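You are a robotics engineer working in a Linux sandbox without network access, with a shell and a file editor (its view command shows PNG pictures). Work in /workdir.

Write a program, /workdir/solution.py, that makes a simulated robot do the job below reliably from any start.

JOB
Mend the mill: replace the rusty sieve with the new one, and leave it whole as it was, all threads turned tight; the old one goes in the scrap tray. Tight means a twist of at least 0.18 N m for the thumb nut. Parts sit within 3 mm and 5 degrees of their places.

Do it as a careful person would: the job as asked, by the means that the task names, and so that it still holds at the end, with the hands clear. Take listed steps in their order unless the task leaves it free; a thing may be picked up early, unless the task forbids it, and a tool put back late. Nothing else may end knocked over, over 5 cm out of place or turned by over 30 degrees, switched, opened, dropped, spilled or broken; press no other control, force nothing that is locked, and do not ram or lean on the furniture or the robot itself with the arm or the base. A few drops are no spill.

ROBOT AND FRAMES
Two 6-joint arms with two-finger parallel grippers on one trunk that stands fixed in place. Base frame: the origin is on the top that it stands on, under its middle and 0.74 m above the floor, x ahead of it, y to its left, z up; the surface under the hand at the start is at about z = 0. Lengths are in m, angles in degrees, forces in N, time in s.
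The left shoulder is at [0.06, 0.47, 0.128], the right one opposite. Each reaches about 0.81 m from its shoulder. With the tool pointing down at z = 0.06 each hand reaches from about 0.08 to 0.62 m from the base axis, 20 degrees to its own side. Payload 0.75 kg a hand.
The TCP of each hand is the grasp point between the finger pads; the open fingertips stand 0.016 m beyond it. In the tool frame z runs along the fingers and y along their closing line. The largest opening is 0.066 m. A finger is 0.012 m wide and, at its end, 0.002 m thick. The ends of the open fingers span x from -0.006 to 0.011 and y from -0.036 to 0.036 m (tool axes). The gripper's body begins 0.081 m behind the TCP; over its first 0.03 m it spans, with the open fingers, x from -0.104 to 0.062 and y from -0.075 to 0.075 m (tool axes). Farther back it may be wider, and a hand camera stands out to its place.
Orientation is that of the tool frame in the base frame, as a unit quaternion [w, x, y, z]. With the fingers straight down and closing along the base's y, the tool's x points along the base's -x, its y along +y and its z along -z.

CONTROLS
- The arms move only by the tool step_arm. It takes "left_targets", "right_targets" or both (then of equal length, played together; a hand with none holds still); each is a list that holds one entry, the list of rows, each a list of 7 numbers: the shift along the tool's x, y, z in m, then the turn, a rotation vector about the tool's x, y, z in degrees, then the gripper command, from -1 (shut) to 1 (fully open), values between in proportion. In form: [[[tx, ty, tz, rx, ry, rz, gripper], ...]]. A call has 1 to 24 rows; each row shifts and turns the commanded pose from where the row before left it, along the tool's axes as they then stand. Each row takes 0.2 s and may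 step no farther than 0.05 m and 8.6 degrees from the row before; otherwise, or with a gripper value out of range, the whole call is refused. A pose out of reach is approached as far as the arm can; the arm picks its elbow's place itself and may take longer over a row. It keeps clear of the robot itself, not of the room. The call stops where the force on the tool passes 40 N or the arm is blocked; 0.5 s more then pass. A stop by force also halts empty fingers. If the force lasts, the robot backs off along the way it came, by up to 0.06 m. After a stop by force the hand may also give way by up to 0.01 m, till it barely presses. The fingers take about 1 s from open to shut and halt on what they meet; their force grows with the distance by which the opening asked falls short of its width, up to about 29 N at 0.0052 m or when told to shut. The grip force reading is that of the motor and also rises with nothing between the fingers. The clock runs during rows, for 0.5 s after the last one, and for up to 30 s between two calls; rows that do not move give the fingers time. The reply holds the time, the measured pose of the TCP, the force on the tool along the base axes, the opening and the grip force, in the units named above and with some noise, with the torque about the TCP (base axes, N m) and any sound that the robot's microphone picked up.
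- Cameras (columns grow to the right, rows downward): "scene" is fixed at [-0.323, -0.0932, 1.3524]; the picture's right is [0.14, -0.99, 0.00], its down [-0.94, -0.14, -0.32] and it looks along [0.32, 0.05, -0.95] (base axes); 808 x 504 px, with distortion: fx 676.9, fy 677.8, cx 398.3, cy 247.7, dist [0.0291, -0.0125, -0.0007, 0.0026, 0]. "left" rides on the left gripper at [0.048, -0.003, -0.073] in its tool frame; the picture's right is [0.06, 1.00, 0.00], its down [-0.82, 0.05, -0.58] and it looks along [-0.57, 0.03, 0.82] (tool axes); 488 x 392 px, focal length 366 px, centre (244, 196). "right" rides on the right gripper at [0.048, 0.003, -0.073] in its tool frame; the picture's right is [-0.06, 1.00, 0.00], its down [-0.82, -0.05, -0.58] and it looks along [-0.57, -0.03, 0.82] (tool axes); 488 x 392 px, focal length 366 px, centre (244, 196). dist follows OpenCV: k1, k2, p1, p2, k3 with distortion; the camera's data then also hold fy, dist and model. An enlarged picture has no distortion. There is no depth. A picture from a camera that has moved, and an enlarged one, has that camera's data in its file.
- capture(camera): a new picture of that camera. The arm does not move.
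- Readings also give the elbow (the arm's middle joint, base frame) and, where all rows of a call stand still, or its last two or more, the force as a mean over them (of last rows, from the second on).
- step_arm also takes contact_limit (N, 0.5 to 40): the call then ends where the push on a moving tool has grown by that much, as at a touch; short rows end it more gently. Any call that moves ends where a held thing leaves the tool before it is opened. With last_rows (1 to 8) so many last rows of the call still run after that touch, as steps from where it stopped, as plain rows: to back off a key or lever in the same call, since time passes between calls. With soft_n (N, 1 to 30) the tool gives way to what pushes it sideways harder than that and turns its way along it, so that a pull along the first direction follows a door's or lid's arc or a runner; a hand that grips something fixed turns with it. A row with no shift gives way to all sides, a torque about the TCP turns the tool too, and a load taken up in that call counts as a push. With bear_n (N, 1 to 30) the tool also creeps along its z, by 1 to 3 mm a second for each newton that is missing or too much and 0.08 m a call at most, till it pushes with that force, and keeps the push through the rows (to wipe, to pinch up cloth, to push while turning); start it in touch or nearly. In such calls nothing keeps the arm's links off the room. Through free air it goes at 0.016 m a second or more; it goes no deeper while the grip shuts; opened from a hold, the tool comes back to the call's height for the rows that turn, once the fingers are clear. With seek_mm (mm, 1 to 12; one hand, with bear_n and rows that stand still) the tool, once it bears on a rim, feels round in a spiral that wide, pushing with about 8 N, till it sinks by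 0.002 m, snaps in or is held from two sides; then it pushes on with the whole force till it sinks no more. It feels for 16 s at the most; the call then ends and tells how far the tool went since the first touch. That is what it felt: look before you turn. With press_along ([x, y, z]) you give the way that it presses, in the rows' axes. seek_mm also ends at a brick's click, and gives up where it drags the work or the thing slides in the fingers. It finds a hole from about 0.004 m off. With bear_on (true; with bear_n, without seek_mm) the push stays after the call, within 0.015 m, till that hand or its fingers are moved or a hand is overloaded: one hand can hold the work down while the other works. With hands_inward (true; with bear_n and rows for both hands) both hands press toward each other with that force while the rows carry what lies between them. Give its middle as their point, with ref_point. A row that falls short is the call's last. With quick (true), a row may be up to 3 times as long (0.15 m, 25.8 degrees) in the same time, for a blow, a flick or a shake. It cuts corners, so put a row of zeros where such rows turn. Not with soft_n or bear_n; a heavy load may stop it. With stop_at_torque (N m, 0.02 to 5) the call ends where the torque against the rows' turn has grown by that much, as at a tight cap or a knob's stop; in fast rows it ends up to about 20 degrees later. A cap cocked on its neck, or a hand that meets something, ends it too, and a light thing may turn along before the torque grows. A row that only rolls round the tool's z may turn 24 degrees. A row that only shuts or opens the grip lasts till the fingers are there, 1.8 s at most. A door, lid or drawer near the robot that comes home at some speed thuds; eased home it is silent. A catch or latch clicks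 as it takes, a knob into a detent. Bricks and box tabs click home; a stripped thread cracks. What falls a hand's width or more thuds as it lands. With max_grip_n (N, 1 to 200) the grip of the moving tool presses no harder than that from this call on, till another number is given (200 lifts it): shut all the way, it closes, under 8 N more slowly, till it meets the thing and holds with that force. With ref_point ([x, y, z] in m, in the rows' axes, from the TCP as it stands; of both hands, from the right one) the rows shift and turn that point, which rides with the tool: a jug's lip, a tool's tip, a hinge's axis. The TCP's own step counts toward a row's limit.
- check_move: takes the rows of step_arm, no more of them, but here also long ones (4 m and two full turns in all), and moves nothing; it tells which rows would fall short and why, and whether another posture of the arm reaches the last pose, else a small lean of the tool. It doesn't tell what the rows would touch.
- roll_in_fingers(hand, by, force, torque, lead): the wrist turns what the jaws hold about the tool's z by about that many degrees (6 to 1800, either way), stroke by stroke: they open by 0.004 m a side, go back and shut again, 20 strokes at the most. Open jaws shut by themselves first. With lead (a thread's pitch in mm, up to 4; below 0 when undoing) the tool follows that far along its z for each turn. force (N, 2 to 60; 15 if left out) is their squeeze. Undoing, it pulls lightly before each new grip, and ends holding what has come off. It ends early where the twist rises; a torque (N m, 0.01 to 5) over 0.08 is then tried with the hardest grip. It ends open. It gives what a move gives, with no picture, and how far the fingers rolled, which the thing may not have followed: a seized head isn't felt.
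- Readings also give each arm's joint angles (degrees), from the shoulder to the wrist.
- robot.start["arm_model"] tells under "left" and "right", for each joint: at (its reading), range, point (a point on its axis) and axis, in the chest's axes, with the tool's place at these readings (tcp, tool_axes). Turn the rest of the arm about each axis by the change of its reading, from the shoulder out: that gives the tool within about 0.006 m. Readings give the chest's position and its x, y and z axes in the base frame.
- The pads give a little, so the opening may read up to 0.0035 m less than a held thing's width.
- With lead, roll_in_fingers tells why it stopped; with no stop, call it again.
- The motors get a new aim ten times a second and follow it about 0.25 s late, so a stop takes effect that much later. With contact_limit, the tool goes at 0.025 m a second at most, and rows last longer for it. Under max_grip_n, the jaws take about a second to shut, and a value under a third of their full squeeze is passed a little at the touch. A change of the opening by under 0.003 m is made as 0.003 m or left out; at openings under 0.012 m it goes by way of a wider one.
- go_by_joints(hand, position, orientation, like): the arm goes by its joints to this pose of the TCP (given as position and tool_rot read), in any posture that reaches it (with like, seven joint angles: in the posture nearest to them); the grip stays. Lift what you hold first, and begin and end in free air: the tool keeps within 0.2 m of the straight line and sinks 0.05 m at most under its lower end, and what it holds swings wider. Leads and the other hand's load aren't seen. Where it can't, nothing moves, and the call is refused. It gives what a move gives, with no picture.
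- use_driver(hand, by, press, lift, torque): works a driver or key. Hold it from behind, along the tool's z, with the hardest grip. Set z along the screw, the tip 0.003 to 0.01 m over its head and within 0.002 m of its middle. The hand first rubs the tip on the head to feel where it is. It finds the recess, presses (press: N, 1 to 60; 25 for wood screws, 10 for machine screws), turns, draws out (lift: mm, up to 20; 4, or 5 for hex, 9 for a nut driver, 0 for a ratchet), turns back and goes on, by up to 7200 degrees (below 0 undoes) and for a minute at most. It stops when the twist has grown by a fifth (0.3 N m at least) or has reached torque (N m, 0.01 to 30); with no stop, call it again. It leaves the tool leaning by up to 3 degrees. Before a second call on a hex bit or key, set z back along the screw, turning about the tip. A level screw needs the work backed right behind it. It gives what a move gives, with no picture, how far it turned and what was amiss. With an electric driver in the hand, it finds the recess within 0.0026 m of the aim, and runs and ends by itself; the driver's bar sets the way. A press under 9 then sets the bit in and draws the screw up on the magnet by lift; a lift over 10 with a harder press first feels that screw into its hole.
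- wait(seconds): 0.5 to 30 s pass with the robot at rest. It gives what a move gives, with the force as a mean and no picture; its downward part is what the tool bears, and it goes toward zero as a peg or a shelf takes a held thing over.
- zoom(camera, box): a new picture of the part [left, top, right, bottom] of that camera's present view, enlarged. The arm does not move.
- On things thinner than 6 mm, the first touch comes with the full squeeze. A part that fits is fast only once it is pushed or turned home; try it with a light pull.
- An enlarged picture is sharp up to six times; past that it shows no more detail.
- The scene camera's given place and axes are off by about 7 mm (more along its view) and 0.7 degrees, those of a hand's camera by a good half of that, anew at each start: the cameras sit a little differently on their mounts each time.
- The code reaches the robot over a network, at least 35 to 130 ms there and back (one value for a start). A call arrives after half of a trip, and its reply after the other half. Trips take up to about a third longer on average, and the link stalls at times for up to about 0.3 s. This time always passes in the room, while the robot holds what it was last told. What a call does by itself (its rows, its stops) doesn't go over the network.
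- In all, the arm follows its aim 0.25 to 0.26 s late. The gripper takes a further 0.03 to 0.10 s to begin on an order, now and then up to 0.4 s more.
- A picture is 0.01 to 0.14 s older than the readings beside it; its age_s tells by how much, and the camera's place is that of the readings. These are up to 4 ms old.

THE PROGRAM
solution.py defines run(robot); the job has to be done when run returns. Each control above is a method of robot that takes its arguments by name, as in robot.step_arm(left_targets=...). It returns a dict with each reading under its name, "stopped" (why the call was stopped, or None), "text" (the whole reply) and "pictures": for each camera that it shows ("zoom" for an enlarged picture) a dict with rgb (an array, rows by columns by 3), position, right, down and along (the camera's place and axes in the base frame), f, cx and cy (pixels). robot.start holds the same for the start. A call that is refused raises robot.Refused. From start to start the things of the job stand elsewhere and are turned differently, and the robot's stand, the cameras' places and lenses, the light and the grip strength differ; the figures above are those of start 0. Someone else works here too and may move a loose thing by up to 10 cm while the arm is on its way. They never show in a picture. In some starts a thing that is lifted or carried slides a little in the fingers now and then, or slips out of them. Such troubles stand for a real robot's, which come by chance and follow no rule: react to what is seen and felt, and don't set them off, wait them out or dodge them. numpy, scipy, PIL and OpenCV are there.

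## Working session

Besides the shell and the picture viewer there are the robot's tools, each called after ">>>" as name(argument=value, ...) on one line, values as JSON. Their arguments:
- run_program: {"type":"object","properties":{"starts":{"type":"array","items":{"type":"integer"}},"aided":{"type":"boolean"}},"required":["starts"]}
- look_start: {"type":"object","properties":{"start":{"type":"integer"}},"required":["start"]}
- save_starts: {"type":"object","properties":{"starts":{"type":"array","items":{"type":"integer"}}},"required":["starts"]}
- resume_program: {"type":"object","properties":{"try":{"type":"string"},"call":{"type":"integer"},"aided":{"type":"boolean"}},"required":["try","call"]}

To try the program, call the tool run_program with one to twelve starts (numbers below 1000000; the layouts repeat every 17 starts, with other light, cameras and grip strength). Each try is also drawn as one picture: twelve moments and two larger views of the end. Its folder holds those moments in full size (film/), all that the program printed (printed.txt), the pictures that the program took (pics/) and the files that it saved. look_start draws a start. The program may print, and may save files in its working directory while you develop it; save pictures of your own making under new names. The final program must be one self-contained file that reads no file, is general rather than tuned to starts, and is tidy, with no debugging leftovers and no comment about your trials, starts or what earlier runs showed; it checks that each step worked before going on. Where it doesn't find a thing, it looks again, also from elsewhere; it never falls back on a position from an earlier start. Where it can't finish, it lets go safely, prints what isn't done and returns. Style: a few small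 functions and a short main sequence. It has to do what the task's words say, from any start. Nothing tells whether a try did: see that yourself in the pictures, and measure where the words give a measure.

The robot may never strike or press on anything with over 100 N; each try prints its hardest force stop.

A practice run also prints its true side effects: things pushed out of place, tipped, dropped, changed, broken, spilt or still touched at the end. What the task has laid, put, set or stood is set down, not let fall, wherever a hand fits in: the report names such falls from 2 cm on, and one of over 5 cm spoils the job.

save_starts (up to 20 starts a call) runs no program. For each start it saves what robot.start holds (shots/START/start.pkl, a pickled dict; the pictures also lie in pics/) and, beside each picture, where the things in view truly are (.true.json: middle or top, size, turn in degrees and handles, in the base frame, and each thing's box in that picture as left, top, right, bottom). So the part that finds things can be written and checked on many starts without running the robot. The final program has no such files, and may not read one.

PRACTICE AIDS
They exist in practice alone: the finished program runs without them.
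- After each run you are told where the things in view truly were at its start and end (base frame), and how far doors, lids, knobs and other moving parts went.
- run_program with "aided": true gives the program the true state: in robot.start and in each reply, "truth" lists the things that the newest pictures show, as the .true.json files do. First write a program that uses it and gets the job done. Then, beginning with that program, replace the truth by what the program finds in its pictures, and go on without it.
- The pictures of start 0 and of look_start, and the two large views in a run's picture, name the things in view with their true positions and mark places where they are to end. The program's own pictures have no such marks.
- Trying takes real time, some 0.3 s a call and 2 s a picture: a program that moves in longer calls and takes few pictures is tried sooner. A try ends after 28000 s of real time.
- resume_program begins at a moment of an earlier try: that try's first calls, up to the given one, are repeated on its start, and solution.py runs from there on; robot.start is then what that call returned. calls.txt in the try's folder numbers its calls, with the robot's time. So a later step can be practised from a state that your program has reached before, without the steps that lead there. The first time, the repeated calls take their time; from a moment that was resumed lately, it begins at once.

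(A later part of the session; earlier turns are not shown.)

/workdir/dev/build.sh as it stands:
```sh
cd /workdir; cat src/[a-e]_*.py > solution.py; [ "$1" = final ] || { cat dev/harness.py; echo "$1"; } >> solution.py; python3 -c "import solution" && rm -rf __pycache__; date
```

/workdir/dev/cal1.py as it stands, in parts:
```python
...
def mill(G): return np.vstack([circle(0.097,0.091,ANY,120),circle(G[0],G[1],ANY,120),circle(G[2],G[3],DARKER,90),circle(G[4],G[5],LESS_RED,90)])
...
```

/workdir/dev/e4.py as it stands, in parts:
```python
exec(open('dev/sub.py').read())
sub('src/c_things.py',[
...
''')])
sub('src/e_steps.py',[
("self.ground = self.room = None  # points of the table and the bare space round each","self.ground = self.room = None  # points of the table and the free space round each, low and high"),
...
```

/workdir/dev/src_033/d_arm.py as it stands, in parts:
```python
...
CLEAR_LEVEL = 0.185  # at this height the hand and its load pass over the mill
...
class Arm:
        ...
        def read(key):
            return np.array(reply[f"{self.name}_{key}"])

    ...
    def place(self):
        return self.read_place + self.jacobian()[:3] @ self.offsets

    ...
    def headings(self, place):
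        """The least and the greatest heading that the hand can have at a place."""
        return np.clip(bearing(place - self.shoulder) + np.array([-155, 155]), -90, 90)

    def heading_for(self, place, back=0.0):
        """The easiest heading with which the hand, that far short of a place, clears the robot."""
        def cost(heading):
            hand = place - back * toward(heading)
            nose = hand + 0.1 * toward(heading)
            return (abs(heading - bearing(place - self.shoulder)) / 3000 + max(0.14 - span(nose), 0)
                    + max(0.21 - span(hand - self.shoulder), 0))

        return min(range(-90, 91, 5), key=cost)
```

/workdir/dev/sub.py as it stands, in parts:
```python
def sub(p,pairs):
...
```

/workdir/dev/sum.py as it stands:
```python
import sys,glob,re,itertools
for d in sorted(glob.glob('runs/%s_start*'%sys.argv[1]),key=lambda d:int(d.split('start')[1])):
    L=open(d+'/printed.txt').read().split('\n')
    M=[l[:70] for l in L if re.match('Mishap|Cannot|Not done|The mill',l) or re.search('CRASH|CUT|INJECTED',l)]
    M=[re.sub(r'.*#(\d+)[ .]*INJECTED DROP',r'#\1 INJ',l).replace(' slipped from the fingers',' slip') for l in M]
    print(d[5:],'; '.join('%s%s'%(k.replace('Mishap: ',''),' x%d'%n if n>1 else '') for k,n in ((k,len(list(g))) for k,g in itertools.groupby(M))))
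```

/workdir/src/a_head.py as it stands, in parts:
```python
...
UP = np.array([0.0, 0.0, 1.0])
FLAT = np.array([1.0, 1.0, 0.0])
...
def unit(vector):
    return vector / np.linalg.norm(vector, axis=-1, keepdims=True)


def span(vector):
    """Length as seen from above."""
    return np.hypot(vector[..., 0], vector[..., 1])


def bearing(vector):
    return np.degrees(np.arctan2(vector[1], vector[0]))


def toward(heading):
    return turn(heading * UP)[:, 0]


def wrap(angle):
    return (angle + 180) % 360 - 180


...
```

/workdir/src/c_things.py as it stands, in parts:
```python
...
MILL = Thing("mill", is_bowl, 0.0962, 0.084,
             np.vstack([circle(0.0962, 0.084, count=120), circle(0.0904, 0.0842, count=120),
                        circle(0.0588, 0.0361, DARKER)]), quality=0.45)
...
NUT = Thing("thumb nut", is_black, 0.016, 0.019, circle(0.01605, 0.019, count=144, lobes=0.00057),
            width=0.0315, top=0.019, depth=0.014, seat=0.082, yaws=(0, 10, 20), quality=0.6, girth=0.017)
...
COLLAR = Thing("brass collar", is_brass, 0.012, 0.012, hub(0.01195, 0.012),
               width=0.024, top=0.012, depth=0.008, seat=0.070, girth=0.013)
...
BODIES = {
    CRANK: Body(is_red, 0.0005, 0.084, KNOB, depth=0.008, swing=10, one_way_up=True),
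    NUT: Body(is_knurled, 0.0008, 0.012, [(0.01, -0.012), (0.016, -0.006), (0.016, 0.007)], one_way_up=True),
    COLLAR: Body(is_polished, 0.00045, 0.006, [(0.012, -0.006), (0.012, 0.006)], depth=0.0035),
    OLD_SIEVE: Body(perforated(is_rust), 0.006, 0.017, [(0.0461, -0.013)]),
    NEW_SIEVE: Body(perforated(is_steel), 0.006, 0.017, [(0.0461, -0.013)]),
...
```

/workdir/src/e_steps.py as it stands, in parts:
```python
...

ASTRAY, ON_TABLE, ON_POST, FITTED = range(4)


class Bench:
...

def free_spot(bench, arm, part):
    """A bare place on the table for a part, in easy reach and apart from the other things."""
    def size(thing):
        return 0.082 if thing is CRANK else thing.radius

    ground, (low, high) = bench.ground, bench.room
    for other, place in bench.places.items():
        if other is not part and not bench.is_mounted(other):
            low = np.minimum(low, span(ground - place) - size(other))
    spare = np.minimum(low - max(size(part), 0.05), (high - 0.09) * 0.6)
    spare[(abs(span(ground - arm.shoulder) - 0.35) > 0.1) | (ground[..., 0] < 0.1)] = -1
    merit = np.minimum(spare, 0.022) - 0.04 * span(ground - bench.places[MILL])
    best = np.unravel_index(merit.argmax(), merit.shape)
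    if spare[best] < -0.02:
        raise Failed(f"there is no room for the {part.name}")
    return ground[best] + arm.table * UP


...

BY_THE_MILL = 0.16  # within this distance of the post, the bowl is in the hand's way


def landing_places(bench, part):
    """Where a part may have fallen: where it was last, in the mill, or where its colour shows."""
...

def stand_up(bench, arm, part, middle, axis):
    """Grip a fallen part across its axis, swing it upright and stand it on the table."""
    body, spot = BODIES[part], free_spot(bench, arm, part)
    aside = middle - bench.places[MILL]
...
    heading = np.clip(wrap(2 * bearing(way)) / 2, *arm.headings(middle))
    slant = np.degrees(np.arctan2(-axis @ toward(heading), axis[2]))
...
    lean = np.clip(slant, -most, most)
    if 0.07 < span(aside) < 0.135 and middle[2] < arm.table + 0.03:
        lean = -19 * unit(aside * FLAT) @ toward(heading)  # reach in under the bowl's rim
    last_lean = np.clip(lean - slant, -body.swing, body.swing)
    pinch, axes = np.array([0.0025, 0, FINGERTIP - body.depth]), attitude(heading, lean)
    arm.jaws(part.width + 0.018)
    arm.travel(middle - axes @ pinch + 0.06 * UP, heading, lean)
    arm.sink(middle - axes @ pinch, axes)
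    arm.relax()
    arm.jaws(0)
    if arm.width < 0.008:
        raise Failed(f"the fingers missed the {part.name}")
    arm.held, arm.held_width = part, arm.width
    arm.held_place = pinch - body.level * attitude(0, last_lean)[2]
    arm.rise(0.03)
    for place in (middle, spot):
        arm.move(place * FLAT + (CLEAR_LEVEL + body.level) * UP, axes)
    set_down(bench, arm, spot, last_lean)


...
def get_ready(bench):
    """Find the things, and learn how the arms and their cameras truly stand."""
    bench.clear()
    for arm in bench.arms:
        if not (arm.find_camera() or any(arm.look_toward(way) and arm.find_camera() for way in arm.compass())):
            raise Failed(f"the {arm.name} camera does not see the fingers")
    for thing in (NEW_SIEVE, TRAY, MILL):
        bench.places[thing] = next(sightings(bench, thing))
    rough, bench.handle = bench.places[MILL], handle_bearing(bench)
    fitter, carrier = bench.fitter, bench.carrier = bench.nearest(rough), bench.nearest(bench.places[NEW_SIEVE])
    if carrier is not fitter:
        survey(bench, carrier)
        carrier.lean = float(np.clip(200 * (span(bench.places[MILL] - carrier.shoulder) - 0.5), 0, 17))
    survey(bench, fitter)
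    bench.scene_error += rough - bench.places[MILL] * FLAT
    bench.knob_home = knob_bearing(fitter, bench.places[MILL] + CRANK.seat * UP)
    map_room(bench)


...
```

View /workdir/dev/m.png

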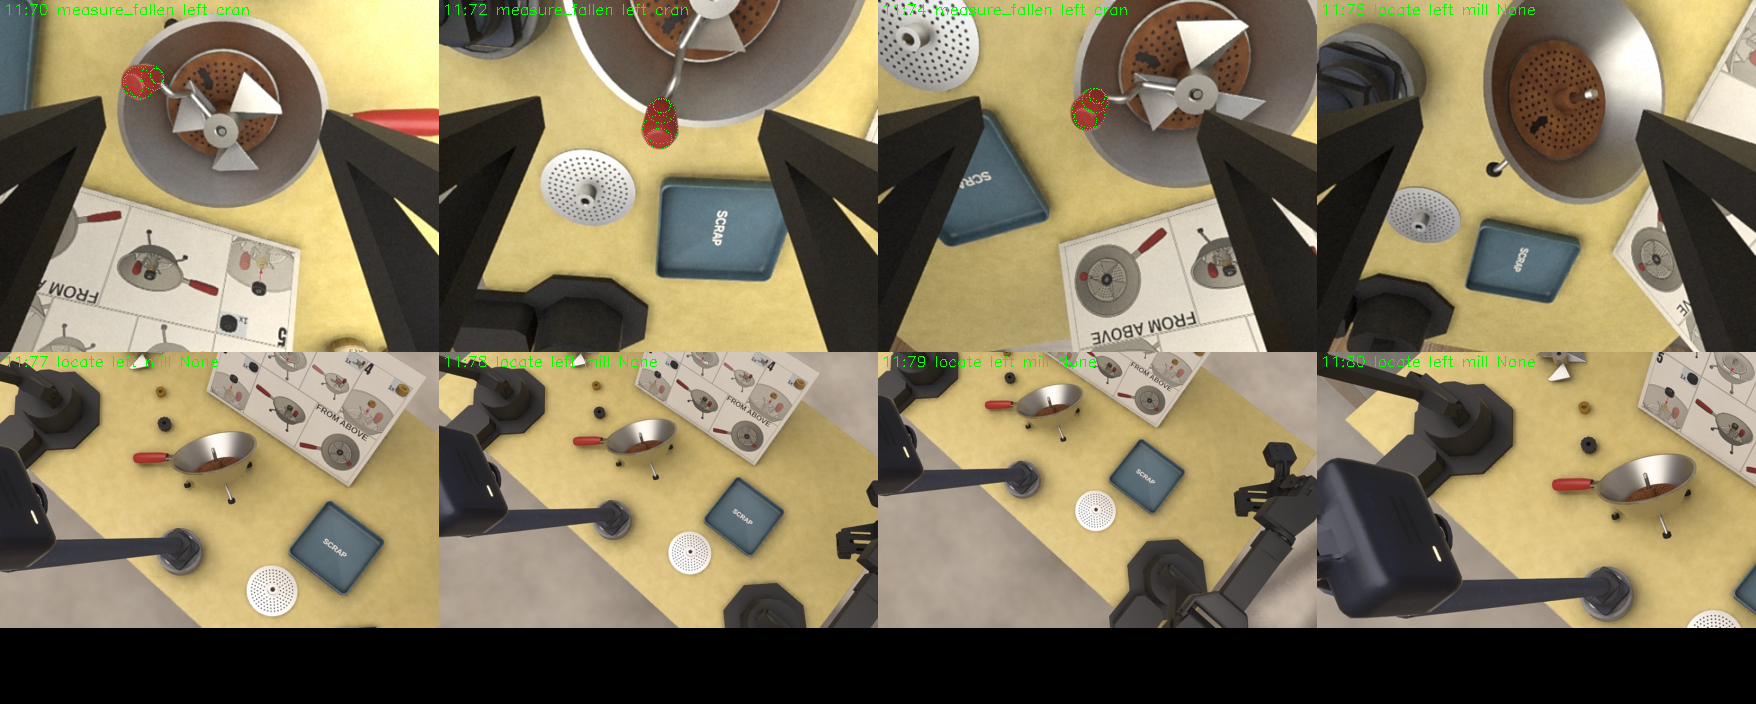

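```bash
cd /workdir && python3 - <<'E'
exec(open('dev/sub.py').read())
sub('src/d_arm.py',[('    def heading_for(','''    def lean_for(self, place, level):
        """How far the fingers have to lean outward to get that high over a place."""
        return float(np.clip(200 * (span(place - self.shoulder) - 0.5) + 160 * (level - CLEAR_LEVEL), 0, 25))

    def heading_for(''')])
sub('src/e_steps.py',[
('carrier.lean = float(np.clip(200 * (span(bench.places[MILL] - carrier.shoulder) - 0.5), 0, 17))','carrier.lean = min(carrier.lean_for(bench.places[MILL], CLEAR_LEVEL), 17.0)'),
('''def free_spot(bench, arm, part):
    """A bare place on the table for a part, in easy reach and apart from the other things."""''','''def free_spot(bench, arm, part, distance=0.0):
    """A bare place for a part: in easy reach, apart from other things, about that far from the mill."""'''),
('''    merit = np.minimum(spare, 0.022) - 0.04 * span(ground - bench.places[MILL])
    best = np.unravel_index(merit.argmax(), merit.shape)
''','''    merit = np.minimum(spare, 0.022) - 0.04 * abs(span(ground - mill) - distance)
    best = np.unravel_index(merit.argmax(), merit.shape)
    if spare[best] < 0 and span(bench.places.get(part, mill) - mill) > BY_THE_MILL:
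        return bench.places[part] * FLAT + arm.table * UP
'''),
('    ground, (low, high) = bench.ground, bench.room\n','    ground, (low, high), mill = bench.ground, bench.room, bench.places[MILL]\n'),
('''BY_THE_MILL = 0.16  # within this distance of the post, the bowl is in the hand's way


''',''),
('ASTRAY, ON_TABLE, ON_POST, FITTED = range(4)\n','''ASTRAY, ON_TABLE, ON_POST, FITTED = range(4)
BY_THE_MILL = 0.16  # within this distance of the post, the bowl is in the hand's way
'''),
(('def stand_up(','    pinch, axes ='),'''def approach(bench, arm, part, middle, axis):
    """The heading and the lean with which to grip a fallen part, and the part's own lean then."""
    aside = (middle - bench.places[MILL]) * FLAT
    outward = arm.lean_for(middle, CLEAR_LEVEL + BODIES[part].level)
    way = aside if span(axis) < 0.2 or (part in (NUT, COLLAR) and span(aside) < 0.135) else axis
    heading = np.clip(wrap(2 * bearing(way)) / 2, *arm.headings(middle)) if outward < 5 else arm.heading_for(middle)
    slant = np.degrees(np.arctan2(-axis @ toward(heading), axis[2]))
    most = (20 if span(aside) < BY_THE_MILL else 36) * (span(middle - arm.shoulder) > 0.24)
    if outward >= 5:
        return heading, outward, slant
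    if span(aside) < 0.135 and middle[2] < arm.table + 0.025:
        return heading, -19 * unit(aside) @ toward(heading), slant  # in under the bowl's rim
    return heading, np.clip(slant, -most, most), slant


def stand_up(bench, arm, part, middle, axis):
    """Grip a fallen part across its axis, swing it upright and stand it on the table."""
    body, spot = BODIES[part], free_spot(bench, arm, part, 0.35)
    heading, lean, slant = approach(bench, arm, part, middle, axis)
    last_lean = np.clip(lean - slant, -body.swing, body.swing)
'''),
])
E
ls runs/039_start{11,8}/state* | tr '\n' ' '; sh dev/build.sh "RESUME='/workdir/runs/039_start*/state_[34]*.pkl'; LASTSTEP=1; MAXTRIES=3; PEEK=1"
```

```text
runs/039_start11/state_0.pkl runs/039_start11/state_354.pkl runs/039_start11/state_457.pkl runs/039_start11/state_498.pkl runs/039_start11/state_539.pkl runs/039_start11/state_580.pkl runs/039_start11/state_621.pkl runs/039_start11/state_662.pkl runs/039_start11/state_703.pkl runs/039_start11/state_76.pkl runs/039_start8/state_0.pkl runs/039_start8/state_199.pkl runs/039_start8/state_259.pkl runs/039_start8/state_398.pkl runs/039_start8/state_44.pkl runs/039_start8/state_449.pkl runs/039_start8/state_478.pkl runs/039_start8/state_483.pkl runs/039_start8/state_487.pkl runs/039_start8/state_491.pkl runs/039_start8/state_511.pkl runs/039_start8/state_531.pkl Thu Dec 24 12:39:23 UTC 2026
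```

>>> resume_program(try="039_start11", call=354, aided=true)

```text
start 11: the program ran to its end; ended at 444 s after 87 calls; force stops 0; side effects: none; picture: runs/040_start11/film.png
truly, at the start (base frame, m): food mill bowl middle [0.17, 0.072, 0.046], turned -91.0 degrees; new sieve middle [0.073, -0.208, 0.012], turned -76.0 degrees; paddle crank middle [0.164, 0.01, 0.088], turned -111.0 degrees; thumb nut middle [0.171, 0.022, 0.091], turned -91.0 degrees; rusty sieve middle [0.171, 0.022, 0.048], turned -91.0 degrees; scrap top [0.241, -0.253, 0.004], turned -87.0 degrees; food mill leaflet middle [0.454, 0.032, 0.133], turned -85.0 degrees; scrap tray middle [0.241, -0.253, 0.011], turned -87.0 degrees
truly, at the end (base frame, m): food mill bowl middle [0.17, 0.07, 0.046], turned -89.0 degrees; new sieve middle [0.073, -0.208, 0.012], turned -76.0 degrees; paddle crank middle [0.304, 0.436, 0.048], turned -45.0 degrees; brass collar middle [0.263, 0.315, 0.006], turned -63.0 degrees; thumb nut middle [0.205, 0.245, 0.01], turned -75.0 degrees; rusty sieve middle [0.172, 0.021, 0.048], turned -89.0 degrees; scrap top [0.241, -0.253, 0.004], turned -87.0 degrees; canning jar middle [0.54, 0.47, 0.059], turned -76.0 degrees; canning jar middle [0.51, 0.58, 0.059], turned -101.0 degrees; scrap tray middle [0.241, -0.253, 0.011], turned -87.0 degrees; food mill leaflet middle [0.454, 0.032, 0.133], turned -85.0 degrees
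```

```bash
cd /workdir && grep -A22 "> stand_up" runs/040_start11/printed.txt | sed -E 's/(\. )+//' | cut -c1-230 | grep -v "stands_at\|locate\|> free_spot\|> meas"; python3 dev/show.py 4 0.8 040_11:10,11,12,13,14,15,16,17; grep -h "the held thing left" -A1 runs/0[23]*/printed.txt | grep -c FAILED;  for f in runs/0[1-3]*/printed.txt; do grep -B1 -A1 "the held thing left" $f | grep -v NOTE | sed -E 's/(\. )+//; s/^ *[0-9.]+ #[0-9]+ //' | cut -c1-34 | tr '\n' '|' | sed "s#^#${f:5:11} #; s/$/\n/"; done | grep -v INJ
```

```text
 389.2 #384 > stand_up left crank [141.8 -57.  128. ] [ -25.9 -200.6  979.3]
 389.2 #384 < free_spot left crank 0.35 = [345.  395.   -1.7]
 402.5 #395 < sink left [141.7 -56.6 136.4] = None 1.5,-0.7,39.1|-8,4 0.9,-0.3,28.7|-6,4 0.5,0.2,21.3|-0,5 0.9,0.6,12.4|8,4 1.1,1.0,6.7|13,5 0.0,0.5,4.4|14,6 -0.2,-0.1,1.2|15,6 -0.2,-0.3,0.7|16,6
 404.4 #399   peek prerise 10 w 0.023 {'centre': [0.164, 0.003, 0.107], 'yaw': -112.0, 'tilt': 15}
 408.5 #402 < rise left 0.03 = None 0.8,1.4,-23.7|-14,-10 0.3,-0.5,-12.0|-15,-10 -0.3,0.5,1.6|-15,-11
 414.3 #407   peek lifted 12 w 0.0228 {'centre': [0.363, 0.446, 0.214], 'yaw': -109.0, 'tilt': 10}
 414.3 #407 > set_down left [345.  395.   -1.7] 10
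 417.5 #411   peek presink 14 w 0.0228 {'centre': [0.313, 0.435, 0.101], 'yaw': -43.0, 'tilt': 10}
 426.1 #419 < sink left [346.  394.7  90.6] = None 1.9,-0.3,55.1|6,6 0.5,0.9,43.1|6,5 -0.1,0.5,32.6|6,5 1.9,-0.3,20.7|6,7 -0.2,0.6,10.3|6,7 0.2,0.6,6.0|6,10 2.4,-0.5,5.5|8,12 3.3,-2.2,4.5|10,17
 426.1 #421   peek sunk 16 w 0.0228 {'centre': [0.305, 0.436, 0.05], 'yaw': -43.0, 'tilt': 4}
 428.0 #425   peek prerise 18 w 0.0417 {'centre': [0.304, 0.436, 0.048], 'yaw': -45.0, 'tilt': 0}
 431.6 #428 < rise left 0.025 = None -1.6,-0.8,-18.2|-6,-11 0.2,-0.9,-6.0|-6,-10 0.5,-1.1,0.5|-6,-10
 431.6 #428 > retrieve crank
 437.4 #433 < find_in mill -0.001697 = Fit([169.2  18.1  -1.5] tilt 0.3 q 0.92 seen 1.00) pic 20 true [170  70   0] yaw -89.0 tilt 0
 437.4 #434 < fit_thing crank [169.6  17.9  36.5] = Fit([169.6  17.1  37.1] tilt 0.0 q 0.55 seen 1.00) pic 21 true [304 436   0] yaw -45.0 tilt 0
 441.5 #437 < find_in crank -0.001697 = Fit([297.5 440.7   0.1] tilt 0.1 q 0.77 seen 1.00) pic 22 true [304 436   0] yaw -45.0 tilt 0
 444.1 #440 < find_in crank -0.001697 = Fit([298.1 442.1   0.7] tilt 0.0 q 0.78 seen 1.00) pic 23 true [304 436   0] yaw -45.0 tilt 0
17
011_start3/    true food mill bowl [0.193, 0.0|222.3 right STOP p [ 226.6 -173.5 |  glide -5.8,-4.7,-38.3|-0,-6 -5.1|--|   true paddle crank [0.287, 0.333|288.4 left STOP p [ 28.2 223.6  47|  glide 0.7,-1.1,-23.8|-2,-3 -1.1,|
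011_start4/    true new sieve [0.212, 0.068, 0|275.8 left STOP p [214.4  68.4 115|  glide -0.4,1.0,-14.4|6,4 -0.1,-0|
018_start2/ > set_down left [230.  325.   -1.2|FAILED the brass collar slipped fr|
019_start20 > set_down left [305.  420.   -1.3|FAILED the crank slipped from the |
019_start21 > slip_on right 75|FAILED the new sieve slipped from |--|> slip_on left -90.63|FAILED the crank slipped from the |
019_start30 < sink left [229.6  60.   77.2] = |FAILED the crank slipped from the |--|> slip_on right 70|FAILED the new sieve slipped from |
019_start33 < sink right [223.   -0.9  77.1] =|FAILED the crank slipped from the |
020_start0/ < meet_nut left -90 0.085 = 0.0892|< roll left -175.5 = stopped in ro|< roll left 172 = None twist 0.36 |--|< sink right [244.6  45.8  61.7] =|FAILED the rusty sieve slipped fro|
020_start2/ < meet_nut left -90 0.085 = 0.0884|< roll left -175.2 = stopped in ro|< roll left 123.7 = None twist 0.3|
020_start8/ < sink right [254.4 -38.6  89.4] =|FAILED the brass collar slipped fr|
021_start20 < sink left [189.7  28.8  76.5] = |FAILED the crank slipped from the |
022_start0/ > slip_on right 75|FAILED the new sieve slipped from |
024_start3/ > set_down left [325.  405.   -1.2|FAILED the crank slipped from the |
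026_start3/ < rise left 0.03 = None -1.7,-2.0,|FAILED the crank slipped from the |
027_start4/ < rise left 0.03 = None -1.2,0.4,-|FAILED the crank slipped from the |
031_start10 > slip_on left -89.51|FAILED the crank slipped from the |
033_start36 > slip_on left -70|FAILED the brass collar slipped fr|
033_start38 > slip_on right 75|FAILED the new sieve slipped from |
033_start40 > slip_on left -75|FAILED the brass collar slipped fr|
033_start42 < sink right [191.3 -24.   62.3] =|FAILED the rusty sieve slipped fro|
034_start5/ > slip_on right 75|FAILED the new sieve slipped from |
034_start6/ > set_down left [335. 440.  -1.] 0|FAILED the brass collar slipped fr|
039_start0/ < sink left [206.9  66.3  77.4] = |FAILED the crank slipped from the |
039_start11 < sink left [170.2  15.8  76.2] = |FAILED the crank slipped from the |
039_start3/ > slip_on left -75|FAILED the brass collar slipped fr|
```

View /workdir/dev/m.png

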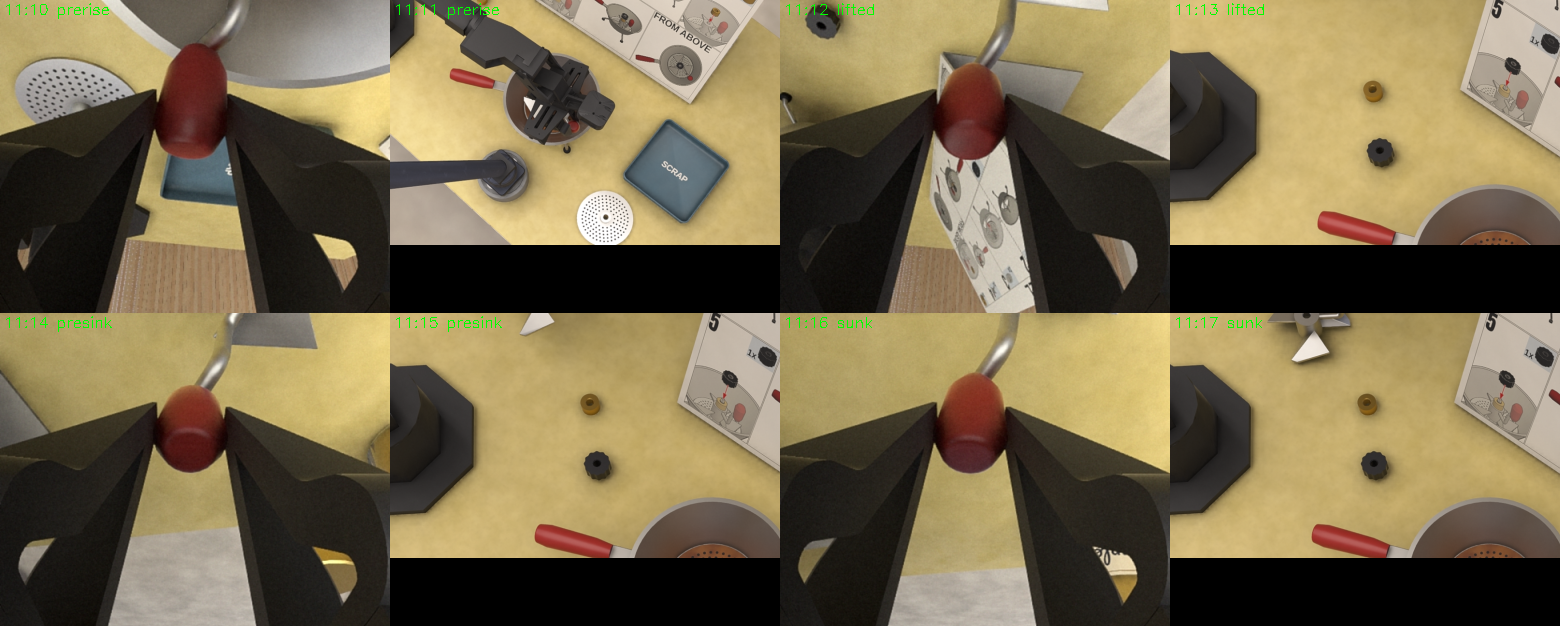

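```bash
cd /workdir && rm -rf dev/src_041 && cp -r src dev/src_041 && sh dev/build.sh "MAXPICS=300"
```

```text
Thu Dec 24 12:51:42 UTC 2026
```

>>> run_program(starts=[46,47,48,49,50,51,52,53,54,55,56,57], aided=true)

```text
start 46: the program ran to its end; ended at 851 s after 774 calls; force stops 0; side effects: none; picture: runs/041_start46/film.png
truly, at the start (base frame, m): food mill bowl middle [0.159, 0.111, 0.046], turned -90.0 degrees; new sieve middle [0.116, -0.245, 0.012], turned -119.0 degrees; paddle crank middle [0.153, 0.049, 0.088], turned -110.0 degrees; thumb nut middle [0.16, 0.062, 0.091], turned -90.0 degrees; rusty sieve middle [0.16, 0.062, 0.048], turned -90.0 degrees; scrap top [0.326, -0.193, 0.004], turned -96.0 degrees; scrap tray middle [0.326, -0.193, 0.011], turned -96.0 degrees; food mill leaflet middle [0.453, 0.179, 0.133], turned -87.0 degrees
truly, at the end (base frame, m): food mill bowl middle [0.163, 0.098, 0.046], turned -90.0 degrees; new sieve middle [0.163, 0.049, 0.048], turned -123.0 degrees; paddle crank middle [0.157, 0.036, 0.088], turned -113.0 degrees; brass collar middle [0.164, 0.048, 0.076], turned -99.0 degrees; thumb nut middle [0.164, 0.048, 0.091], turned 34.0 degrees; rusty sieve middle [0.327, -0.193, 0.016], turned -123.0 degrees; scrap top [0.326, -0.193, 0.004], turned -96.0 degrees; canning jar middle [0.51, 0.58, 0.059], turned -101.0 degrees; canning jar middle [0.54, 0.47, 0.059], turned -76.0 degrees; scrap tray middle [0.326, -0.193, 0.011], turned -96.0 degrees; food mill leaflet middle [0.453, 0.179, 0.133], turned -87.0 degrees

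start 47: the program ran to its end; ended at 672 s after 647 calls; force stops 0; side effects: none; picture: runs/041_start47/film.png
truly, at the start (base frame, m): food mill bowl middle [0.216, 0.112, 0.046], turned -80.0 degrees; new sieve middle [0.044, -0.167, 0.012], turned -105.0 degrees; paddle crank middle [0.222, 0.05, 0.088], turned -100.0 degrees; brass collar middle [0.226, 0.064, 0.076], turned -80.0 degrees; thumb nut middle [0.226, 0.064, 0.091], turned -80.0 degrees; rusty sieve middle [0.226, 0.064, 0.048], turned -80.0 degrees; scrap top [0.227, -0.261, 0.004], turned -92.0 degrees; food mill leaflet middle [0.486, 0.159, 0.133], turned -92.0 degrees; scrap tray middle [0.227, -0.261, 0.011], turned -92.0 degrees
truly, at the end (base frame, m): food mill bowl middle [0.231, 0.143, 0.041], turned -67.0 degrees; new sieve middle [0.044, -0.167, 0.012], turned -105.0 degrees; paddle crank middle [0.105, 0.178, 0.054], turned -110.0 degrees; brass collar middle [0.306, 0.429, 0.006], turned -33.0 degrees; thumb nut middle [0.226, 0.258, 0.01], turned 77.0 degrees; scrap top [0.227, -0.261, 0.004], turned -92.0 degrees; scrap tray middle [0.227, -0.261, 0.011], turned -92.0 degrees; canning jar middle [0.51, 0.58, 0.059], turned -101.0 degrees; canning jar middle [0.54, 0.47, 0.059], turned -76.0 degrees

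start 48: the program ran to its end; ended at 901 s after 832 calls; force stops 0; side effects: none; picture: runs/041_start48/film.png
truly, at the start (base frame, m): food mill bowl middle [0.201, -0.067, 0.046], turned -99.0 degrees; new sieve middle [-0.006, -0.271, 0.012], turned -88.0 degrees; paddle crank middle [0.187, -0.127, 0.088], turned -119.0 degrees; thumb nut middle [0.195, -0.116, 0.091], turned -99.0 degrees; rusty sieve middle [0.195, -0.116, 0.048], turned -99.0 degrees; scrap top [0.225, -0.345, 0.004], turned -70.0 degrees; canning jar middle [0.51, 0.48, 0.059], turned -101.0 degrees; scrap tray middle [0.225, -0.345, 0.011], turned -70.0 degrees; canning jar middle [0.54, 0.37, 0.059], turned -76.0 degrees
truly, at the end (base frame, m): food mill bowl middle [0.205, -0.06, 0.046], turned -94.0 degrees; new sieve middle [0.203, -0.109, 0.048], turned -87.0 degrees; paddle crank middle [0.195, -0.121, 0.088], turned -115.0 degrees; brass collar middle [0.203, -0.109, 0.076], turned -87.0 degrees; thumb nut middle [0.202, -0.109, 0.091], turned -148.0 degrees; rusty sieve middle [0.225, -0.344, 0.016], turned -118.0 degrees; scrap top [0.225, -0.345, 0.004], turned -70.0 degrees; scrap tray middle [0.225, -0.345, 0.011], turned -70.0 degrees; canning jar middle [0.51, 0.48, 0.059], turned -101.0 degrees; canning jar middle [0.54, 0.37, 0.059], turned -76.0 degrees

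start 49: the program ran to its end; ended at 837 s after 791 calls; force stops 0; side effects: none; picture: runs/041_start49/film.png
truly, at the start (base frame, m): food mill bowl middle [0.214, 0.11, 0.046], turned -71.0 degrees; new sieve middle [0.027, -0.187, 0.012], turned -108.0 degrees; paddle crank middle [0.229, 0.05, 0.088], turned -91.0 degrees; thumb nut middle [0.231, 0.064, 0.091], turned -71.0 degrees; rusty sieve middle [0.231, 0.064, 0.048], turned -71.0 degrees; scrap top [0.237, -0.225, 0.004], turned -97.0 degrees; food mill leaflet middle [0.49, -0.03, 0.133], turned -87.0 degrees; scrap tray middle [0.237, -0.225, 0.011], turned -97.0 degrees; canning jar middle [0.54, 0.47, 0.059], turned -76.0 degrees
truly, at the end (base frame, m): food mill bowl middle [0.227, 0.103, 0.046], turned -73.0 degrees; new sieve middle [0.243, 0.056, 0.048], turned -91.0 degrees; paddle crank middle [0.241, 0.042, 0.088], turned -90.0 degrees; brass collar middle [0.243, 0.056, 0.076], turned -73.0 degrees; thumb nut middle [0.243, 0.056, 0.091], turned 49.0 degrees; rusty sieve middle [0.239, -0.224, 0.016], turned -85.0 degrees; scrap top [0.237, -0.225, 0.004], turned -97.0 degrees; canning jar middle [0.54, 0.47, 0.059], turned -76.0 degrees; scrap tray middle [0.237, -0.225, 0.011], turned -97.0 degrees

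start 50: the program ran to its end; ended at 893 s after 789 calls; force stops 0; side effects: none; picture: runs/041_start50/film.png
truly, at the start (base frame, m): food mill bowl middle [0.21, 0.06, 0.046], turned -77.0 degrees; new sieve middle [0.072, -0.261, 0.012], turned -103.0 degrees; paddle crank middle [0.219, -0.002, 0.088], turned -97.0 degrees; thumb nut middle [0.222, 0.012, 0.091], turned -77.0 degrees; rusty sieve middle [0.222, 0.012, 0.048], turned -77.0 degrees; scrap top [0.283, -0.248, 0.004], turned -77.0 degrees; scrap tray middle [0.283, -0.248, 0.011], turned -77.0 degrees; food mill leaflet middle [0.49, 0.147, 0.133], turned -93.0 degrees
truly, at the end (base frame, m): food mill bowl middle [0.216, 0.056, 0.046], turned -76.0 degrees; new sieve middle [0.229, 0.009, 0.048], turned -131.0 degrees; paddle crank middle [0.225, -0.005, 0.088], turned -97.0 degrees; brass collar middle [0.229, 0.008, 0.076], turned -93.0 degrees; thumb nut middle [0.229, 0.009, 0.091], turned 168.0 degrees; rusty sieve middle [0.283, -0.244, 0.016], turned -111.0 degrees; scrap top [0.283, -0.248, 0.004], turned -77.0 degrees; canning jar middle [0.51, 0.58, 0.059], turned -101.0 degrees; canning jar middle [0.54, 0.47, 0.059], turned -76.0 degrees; scrap tray middle [0.283, -0.248, 0.011], turned -77.0 degrees; food mill leaflet middle [0.49, 0.147, 0.133], turned -93.0 degrees

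start 51: the program ran to its end; ended at 808 s after 740 calls; force stops 0; side effects: none; picture: runs/041_start51/film.png
truly, at the start (base frame, m): food mill bowl middle [0.192, 0.122, 0.046], turned -80.0 degrees; new sieve middle [0.018, -0.193, 0.012], turned -113.0 degrees; paddle crank middle [0.198, 0.06, 0.088], turned -100.0 degrees; thumb nut middle [0.202, 0.073, 0.091], turned -80.0 degrees; rusty sieve middle [0.202, 0.073, 0.048], turned -80.0 degrees; scrap top [0.203, -0.269, 0.004], turned -87.0 degrees; food mill leaflet middle [0.493, 0.033, 0.133], turned -88.0 degrees; scrap tray middle [0.203, -0.269, 0.011], turned -87.0 degrees
truly, at the end (base frame, m): food mill bowl middle [0.195, 0.121, 0.046], turned -78.0 degrees; new sieve middle [0.206, 0.073, 0.048], turned -81.0 degrees; paddle crank middle [0.202, 0.059, 0.088], turned -99.0 degrees; brass collar middle [0.206, 0.072, 0.076], turned -69.0 degrees; thumb nut middle [0.206, 0.073, 0.091], turned -171.0 degrees; rusty sieve middle [0.203, -0.269, 0.016], turned -100.0 degrees; scrap top [0.203, -0.269, 0.004], turned -87.0 degrees; scrap tray middle [0.203, -0.269, 0.011], turned -87.0 degrees

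start 52: the program ran to its end; ended at 1038 s after 984 calls; force stops 0; side effects: none; picture: runs/041_start52/film.png
truly, at the start (base frame, m): food mill bowl middle [0.2, -0.124, 0.046], turned 99.0 degrees; new sieve middle [0.277, 0.17, 0.012], turned 75.0 degrees; paddle crank middle [0.197, -0.062, 0.088], turned 79.0 degrees; thumb nut middle [0.192, -0.076, 0.091], turned 99.0 degrees; rusty sieve middle [0.192, -0.076, 0.048], turned 99.0 degrees; scrap top [0.043, 0.176, 0.004], turned 86.0 degrees; scrap tray middle [0.043, 0.176, 0.011], turned 86.0 degrees
truly, at the end (base frame, m): food mill bowl middle [0.2, -0.125, 0.046], turned 101.0 degrees; new sieve middle [0.189, -0.077, 0.048], turned 54.0 degrees; paddle crank middle [0.193, -0.063, 0.088], turned 83.0 degrees; brass collar middle [0.189, -0.077, 0.076], turned 93.0 degrees; thumb nut middle [0.19, -0.076, 0.091], turned 44.0 degrees; rusty sieve middle [0.041, 0.175, 0.016], turned 119.0 degrees; scrap top [0.043, 0.176, 0.004], turned 85.0 degrees; scrap tray middle [0.043, 0.176, 0.011], turned 85.0 degrees

start 53: the program ran to its end; ended at 861 s after 822 calls; force stops 0; side effects: none; picture: runs/041_start53/film.png
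truly, at the start (base frame, m): food mill bowl middle [0.207, 0.104, 0.046], turned -104.0 degrees; new sieve middle [0.045, -0.201, 0.012], turned -122.0 degrees; paddle crank middle [0.186, 0.045, 0.088], turned -124.0 degrees; brass collar middle [0.195, 0.056, 0.076], turned -104.0 degrees; thumb nut middle [0.195, 0.056, 0.091], turned -104.0 degrees; rusty sieve middle [0.195, 0.056, 0.048], turned -104.0 degrees; scrap top [0.242, -0.245, 0.004], turned -73.0 degrees; food mill leaflet middle [0.464, 0.045, 0.133], turned -93.0 degrees; scrap tray middle [0.242, -0.245, 0.011], turned -73.0 degrees
truly, at the end (base frame, m): food mill bowl middle [0.214, 0.092, 0.046], turned -107.0 degrees; new sieve middle [0.2, 0.045, 0.048], turned -119.0 degrees; paddle crank middle [0.19, 0.035, 0.088], turned -128.0 degrees; brass collar middle [0.2, 0.045, 0.076], turned -98.0 degrees; thumb nut middle [0.2, 0.045, 0.091], turned -58.0 degrees; rusty sieve middle [0.249, -0.245, 0.016], turned -130.0 degrees; scrap top [0.243, -0.245, 0.004], turned -73.0 degrees; canning jar middle [0.51, 0.58, 0.059], turned -101.0 degrees; canning jar middle [0.54, 0.47, 0.059], turned -76.0 degrees; scrap tray middle [0.243, -0.245, 0.011], turned -73.0 degrees

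start 54: the program ran to its end; ended at 782 s after 707 calls; force stops 0; side effects: none; picture: runs/041_start54/film.png
truly, at the start (base frame, m): food mill bowl middle [0.192, 0.084, 0.046], turned -93.0 degrees; new sieve middle [0.009, -0.202, 0.012], turned -96.0 degrees; paddle crank middle [0.184, 0.023, 0.088], turned -113.0 degrees; thumb nut middle [0.191, 0.035, 0.091], turned -93.0 degrees; rusty sieve middle [0.191, 0.035, 0.048], turned -93.0 degrees; scrap top [0.209, -0.186, 0.004], turned -79.0 degrees; food mill leaflet middle [0.469, 0.018, 0.133], turned -100.0 degrees; scrap tray middle [0.209, -0.186, 0.011], turned -79.0 degrees
truly, at the end (base frame, m): food mill bowl middle [0.193, 0.083, 0.046], turned -91.0 degrees; new sieve middle [0.195, 0.034, 0.048], turned -80.0 degrees; paddle crank middle [0.187, 0.021, 0.088], turned -110.0 degrees; brass collar middle [0.194, 0.034, 0.076], turned -95.0 degrees; thumb nut middle [0.194, 0.034, 0.091], turned -103.0 degrees; rusty sieve middle [0.212, -0.184, 0.016], turned -99.0 degrees; scrap top [0.209, -0.186, 0.004], turned -79.0 degrees; canning jar middle [0.54, 0.47, 0.059], turned -76.0 degrees; scrap tray middle [0.209, -0.186, 0.011], turned -79.0 degrees

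start 55: the program ran to its end; ended at 797 s after 756 calls; force stops 0; side effects: none; picture: runs/041_start55/film.png
truly, at the start (base frame, m): food mill bowl middle [0.21, 0.118, 0.046], turned -88.0 degrees; new sieve middle [0.021, -0.238, 0.012], turned -76.0 degrees; paddle crank middle [0.207, 0.056, 0.088], turned -108.0 degrees; brass collar middle [0.213, 0.069, 0.076], turned -88.0 degrees; thumb nut middle [0.213, 0.069, 0.091], turned -88.0 degrees; rusty sieve middle [0.213, 0.069, 0.048], turned -88.0 degrees; scrap top [0.234, -0.237, 0.004], turned -54.0 degrees; food mill leaflet middle [0.494, -0.037, 0.133], turned -91.0 degrees; scrap tray middle [0.234, -0.237, 0.011], turned -54.0 degrees
truly, at the end (base frame, m): food mill bowl middle [0.212, 0.114, 0.046], turned -84.0 degrees; new sieve middle [0.217, 0.066, 0.048], turned -82.0 degrees; paddle crank middle [0.212, 0.052, 0.088], turned -105.0 degrees; brass collar middle [0.217, 0.066, 0.076], turned -94.0 degrees; thumb nut middle [0.218, 0.065, 0.091], turned 0.0 degrees; rusty sieve middle [0.236, -0.234, 0.016], turned -101.0 degrees; scrap top [0.234, -0.237, 0.004], turned -54.0 degrees; canning jar middle [0.51, 0.58, 0.059], turned -101.0 degrees; canning jar middle [0.54, 0.47, 0.059], turned -76.0 degrees; scrap tray middle [0.234, -0.237, 0.011], turned -54.0 degrees

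start 56: the program ran to its end; ended at 794 s after 725 calls; force stops 0; side effects: none; picture: runs/041_start56/film.png
truly, at the start (base frame, m): food mill bowl middle [0.19, 0.113, 0.046], turned -100.0 degrees; new sieve middle [0.034, -0.176, 0.012], turned -125.0 degrees; paddle crank middle [0.174, 0.053, 0.088], turned -120.0 degrees; thumb nut middle [0.182, 0.064, 0.091], turned -100.0 degrees; rusty sieve middle [0.182, 0.064, 0.048], turned -100.0 degrees; scrap top [0.241, -0.196, 0.004], turned -63.0 degrees; food mill leaflet middle [0.473, -0.012, 0.133], turned -89.0 degrees; scrap tray middle [0.241, -0.196, 0.011], turned -63.0 degrees; canning jar middle [0.54, 0.47, 0.059], turned -76.0 degrees
truly, at the end (base frame, m): food mill bowl middle [0.192, 0.11, 0.046], turned -99.0 degrees; new sieve middle [0.185, 0.062, 0.048], turned -97.0 degrees; paddle crank middle [0.176, 0.049, 0.088], turned -118.0 degrees; brass collar middle [0.184, 0.061, 0.076], turned -95.0 degrees; thumb nut middle [0.185, 0.061, 0.091], turned -53.0 degrees; rusty sieve middle [0.243, -0.194, 0.016], turned -119.0 degrees; scrap top [0.241, -0.196, 0.004], turned -63.0 degrees; canning jar middle [0.54, 0.47, 0.059], turned -76.0 degrees; scrap tray middle [0.241, -0.196, 0.011], turned -63.0 degrees

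start 57: the program ran to its end; ended at 992 s after 867 calls; force stops 0; side effects: none; picture: runs/041_start57/film.png
truly, at the start (base frame, m): food mill bowl middle [0.201, 0.096, 0.046], turned -111.0 degrees; new sieve middle [0.026, -0.171, 0.012], turned -88.0 degrees; paddle crank middle [0.174, 0.04, 0.088], turned -131.0 degrees; thumb nut middle [0.185, 0.049, 0.091], turned -111.0 degrees; rusty sieve middle [0.185, 0.049, 0.048], turned -111.0 degrees; scrap top [0.213, -0.194, 0.004], turned -97.0 degrees; food mill leaflet middle [0.478, 0.065, 0.133], turned -85.0 degrees; scrap tray middle [0.213, -0.194, 0.011], turned -97.0 degrees; canning jar middle [0.54, 0.47, 0.059], turned -76.0 degrees
truly, at the end (base frame, m): food mill bowl middle [0.192, 0.082, 0.046], turned -108.0 degrees; new sieve middle [0.178, 0.035, 0.048], turned -61.0 degrees; paddle crank middle [0.169, 0.023, 0.088], turned -120.0 degrees; brass collar middle [0.177, 0.035, 0.076], turned -101.0 degrees; thumb nut middle [0.177, 0.035, 0.091], turned 69.0 degrees; rusty sieve middle [0.217, -0.193, 0.016], turned -121.0 degrees; scrap top [0.213, -0.194, 0.004], turned -97.0 degrees; canning jar middle [0.54, 0.47, 0.059], turned -76.0 degrees; scrap tray middle [0.213, -0.194, 0.011], turned -97.0 degrees
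```

```bash
cd /workdir; python3 dev/sum.py 041 | cut -c1-200; grep -B4 -A28 -m1 "FAILED" runs/041_start47/printed.txt | sed -E 's/(\. )+//' | cut -c1-200 | grep -v "stands_at\|locate\|> free_spot\|> meas\|None pic"; grep -i "knob\|handle\|fit_thing crank" runs/041_start57/printed.txt | grep "<" | sed -E 's/(\. )+//; s/= Fit.*pic/ /' | cut -c1-150;  grep "find_in mill" runs/041_start57/printed.txt | sed -E 's/(\. )+//; s/< .*pic/ /' | tail -4
```

```text
041_start46 The mill is mended.
041_start47 the crank does not stand where it was set down.; the mill was not found. x7;  672.3 #647 CUT SHORT
041_start48 the new sieve is not where it was.; the new sieve has shifted in the fingers.; The mill is mended.
041_start49 The mill is mended.
041_start50 The mill is mended.
041_start51 the brass collar is not where it was.; The mill is mended.
041_start52 the thumb nut is not where it was.; The mill is mended.
041_start53 The mill is mended.
041_start54 The mill is mended.
041_start55 The mill is mended.
041_start56 The mill is mended.
041_start57 the thumb nut is not on the post.; The mill is mended.
 389.5 #364 < fit_thing crank [130.  220.   -0.6] = Fit([131.9 220.7  -0.1] tilt 0.0 q 0.20 seen 1.00) pic 67 true [105 178 -29] yaw -110.0 tilt 69
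 394.5 #369 FAILED the crank does not stand where it was set down
Mishap: the crank does not stand where it was set down.
 394.5 #369 ATTEMPT 1 2
 394.5 #369 > back_off 
 399.0 #373 < rise left 0.025 = None -0.1,1.0,-17.2|-7,-8 0.4,0.3,-5.4|-5,-8 0.5,-0.1,1.9|-5,-8
 402.4 #375 > retrieve crank
 438.3 #413 FAILED the mill was not found
Mishap: the mill was not found.
 438.3 #413 ATTEMPT 1 2
   6.1 #8 < handle_bearing  = 95.62
  44.6 #41 < knob_bearing left [184.8  46.1  37.7] = -129.3
 404.7 #364 < knob_bearing left [182.5  33.1  37.2] = -122.6
 408.8 #368 < fit_thing crank [182.5  33.1  37.2]   69 true [173  24  38] yaw -124.0 tilt 1
 446.2 #402 < fit_thing crank [250.  290.   -0.3]   71 true [249 277   0] yaw -85.0 tilt 0
 577.3 #518 < handle_bearing  = 101.9
 591.7 #529 < knob_bearing left [249.9 288.9   0.6] = -81.92
 596.6 #533 < fit_thing crank [249.9 288.9   0.6]   92 true [249 277   0] yaw -85.0 tilt 0
 610.8 #545 < fit_thing crank [184.   29.6 132.4]   93 true [176  24 131] yaw -125.0 tilt 2
 636.9 #572 < fit_thing crank [182.   31.4  37.7]   95 true [174  22  38] yaw -121.0 tilt 1
 641.0 #576 < knob_bearing left [182.   31.4  37.7] = -119.5
 646.4 #581 < fit_thing crank [182.   31.4  37.7]   97 true [174  22  38] yaw -121.0 tilt 1
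 664.0 #597 < knob_bearing left [182.   31.4  37.7] = -114.8
 668.1 #601 < fit_thing crank [182.   31.4  37.7]   99 true [174  22  38] yaw -116.0 tilt 1
 685.4 #617 < knob_bearing left [182.   31.4  37.7] = -118
 689.6 #621 < fit_thing crank [182.   31.4  37.7]   101 true [174  22  38] yaw -120.0 tilt 1
 577.3 #518   87 true [194  82   0] yaw -105.0 tilt 0
 581.7 #521   88 true [194  82   0] yaw -105.0 tilt 0
 710.6 #641   102 true [194  82   0] yaw -105.0 tilt 0
 763.6 #688   109 true [194  82   0] yaw -105.0 tilt 0
```

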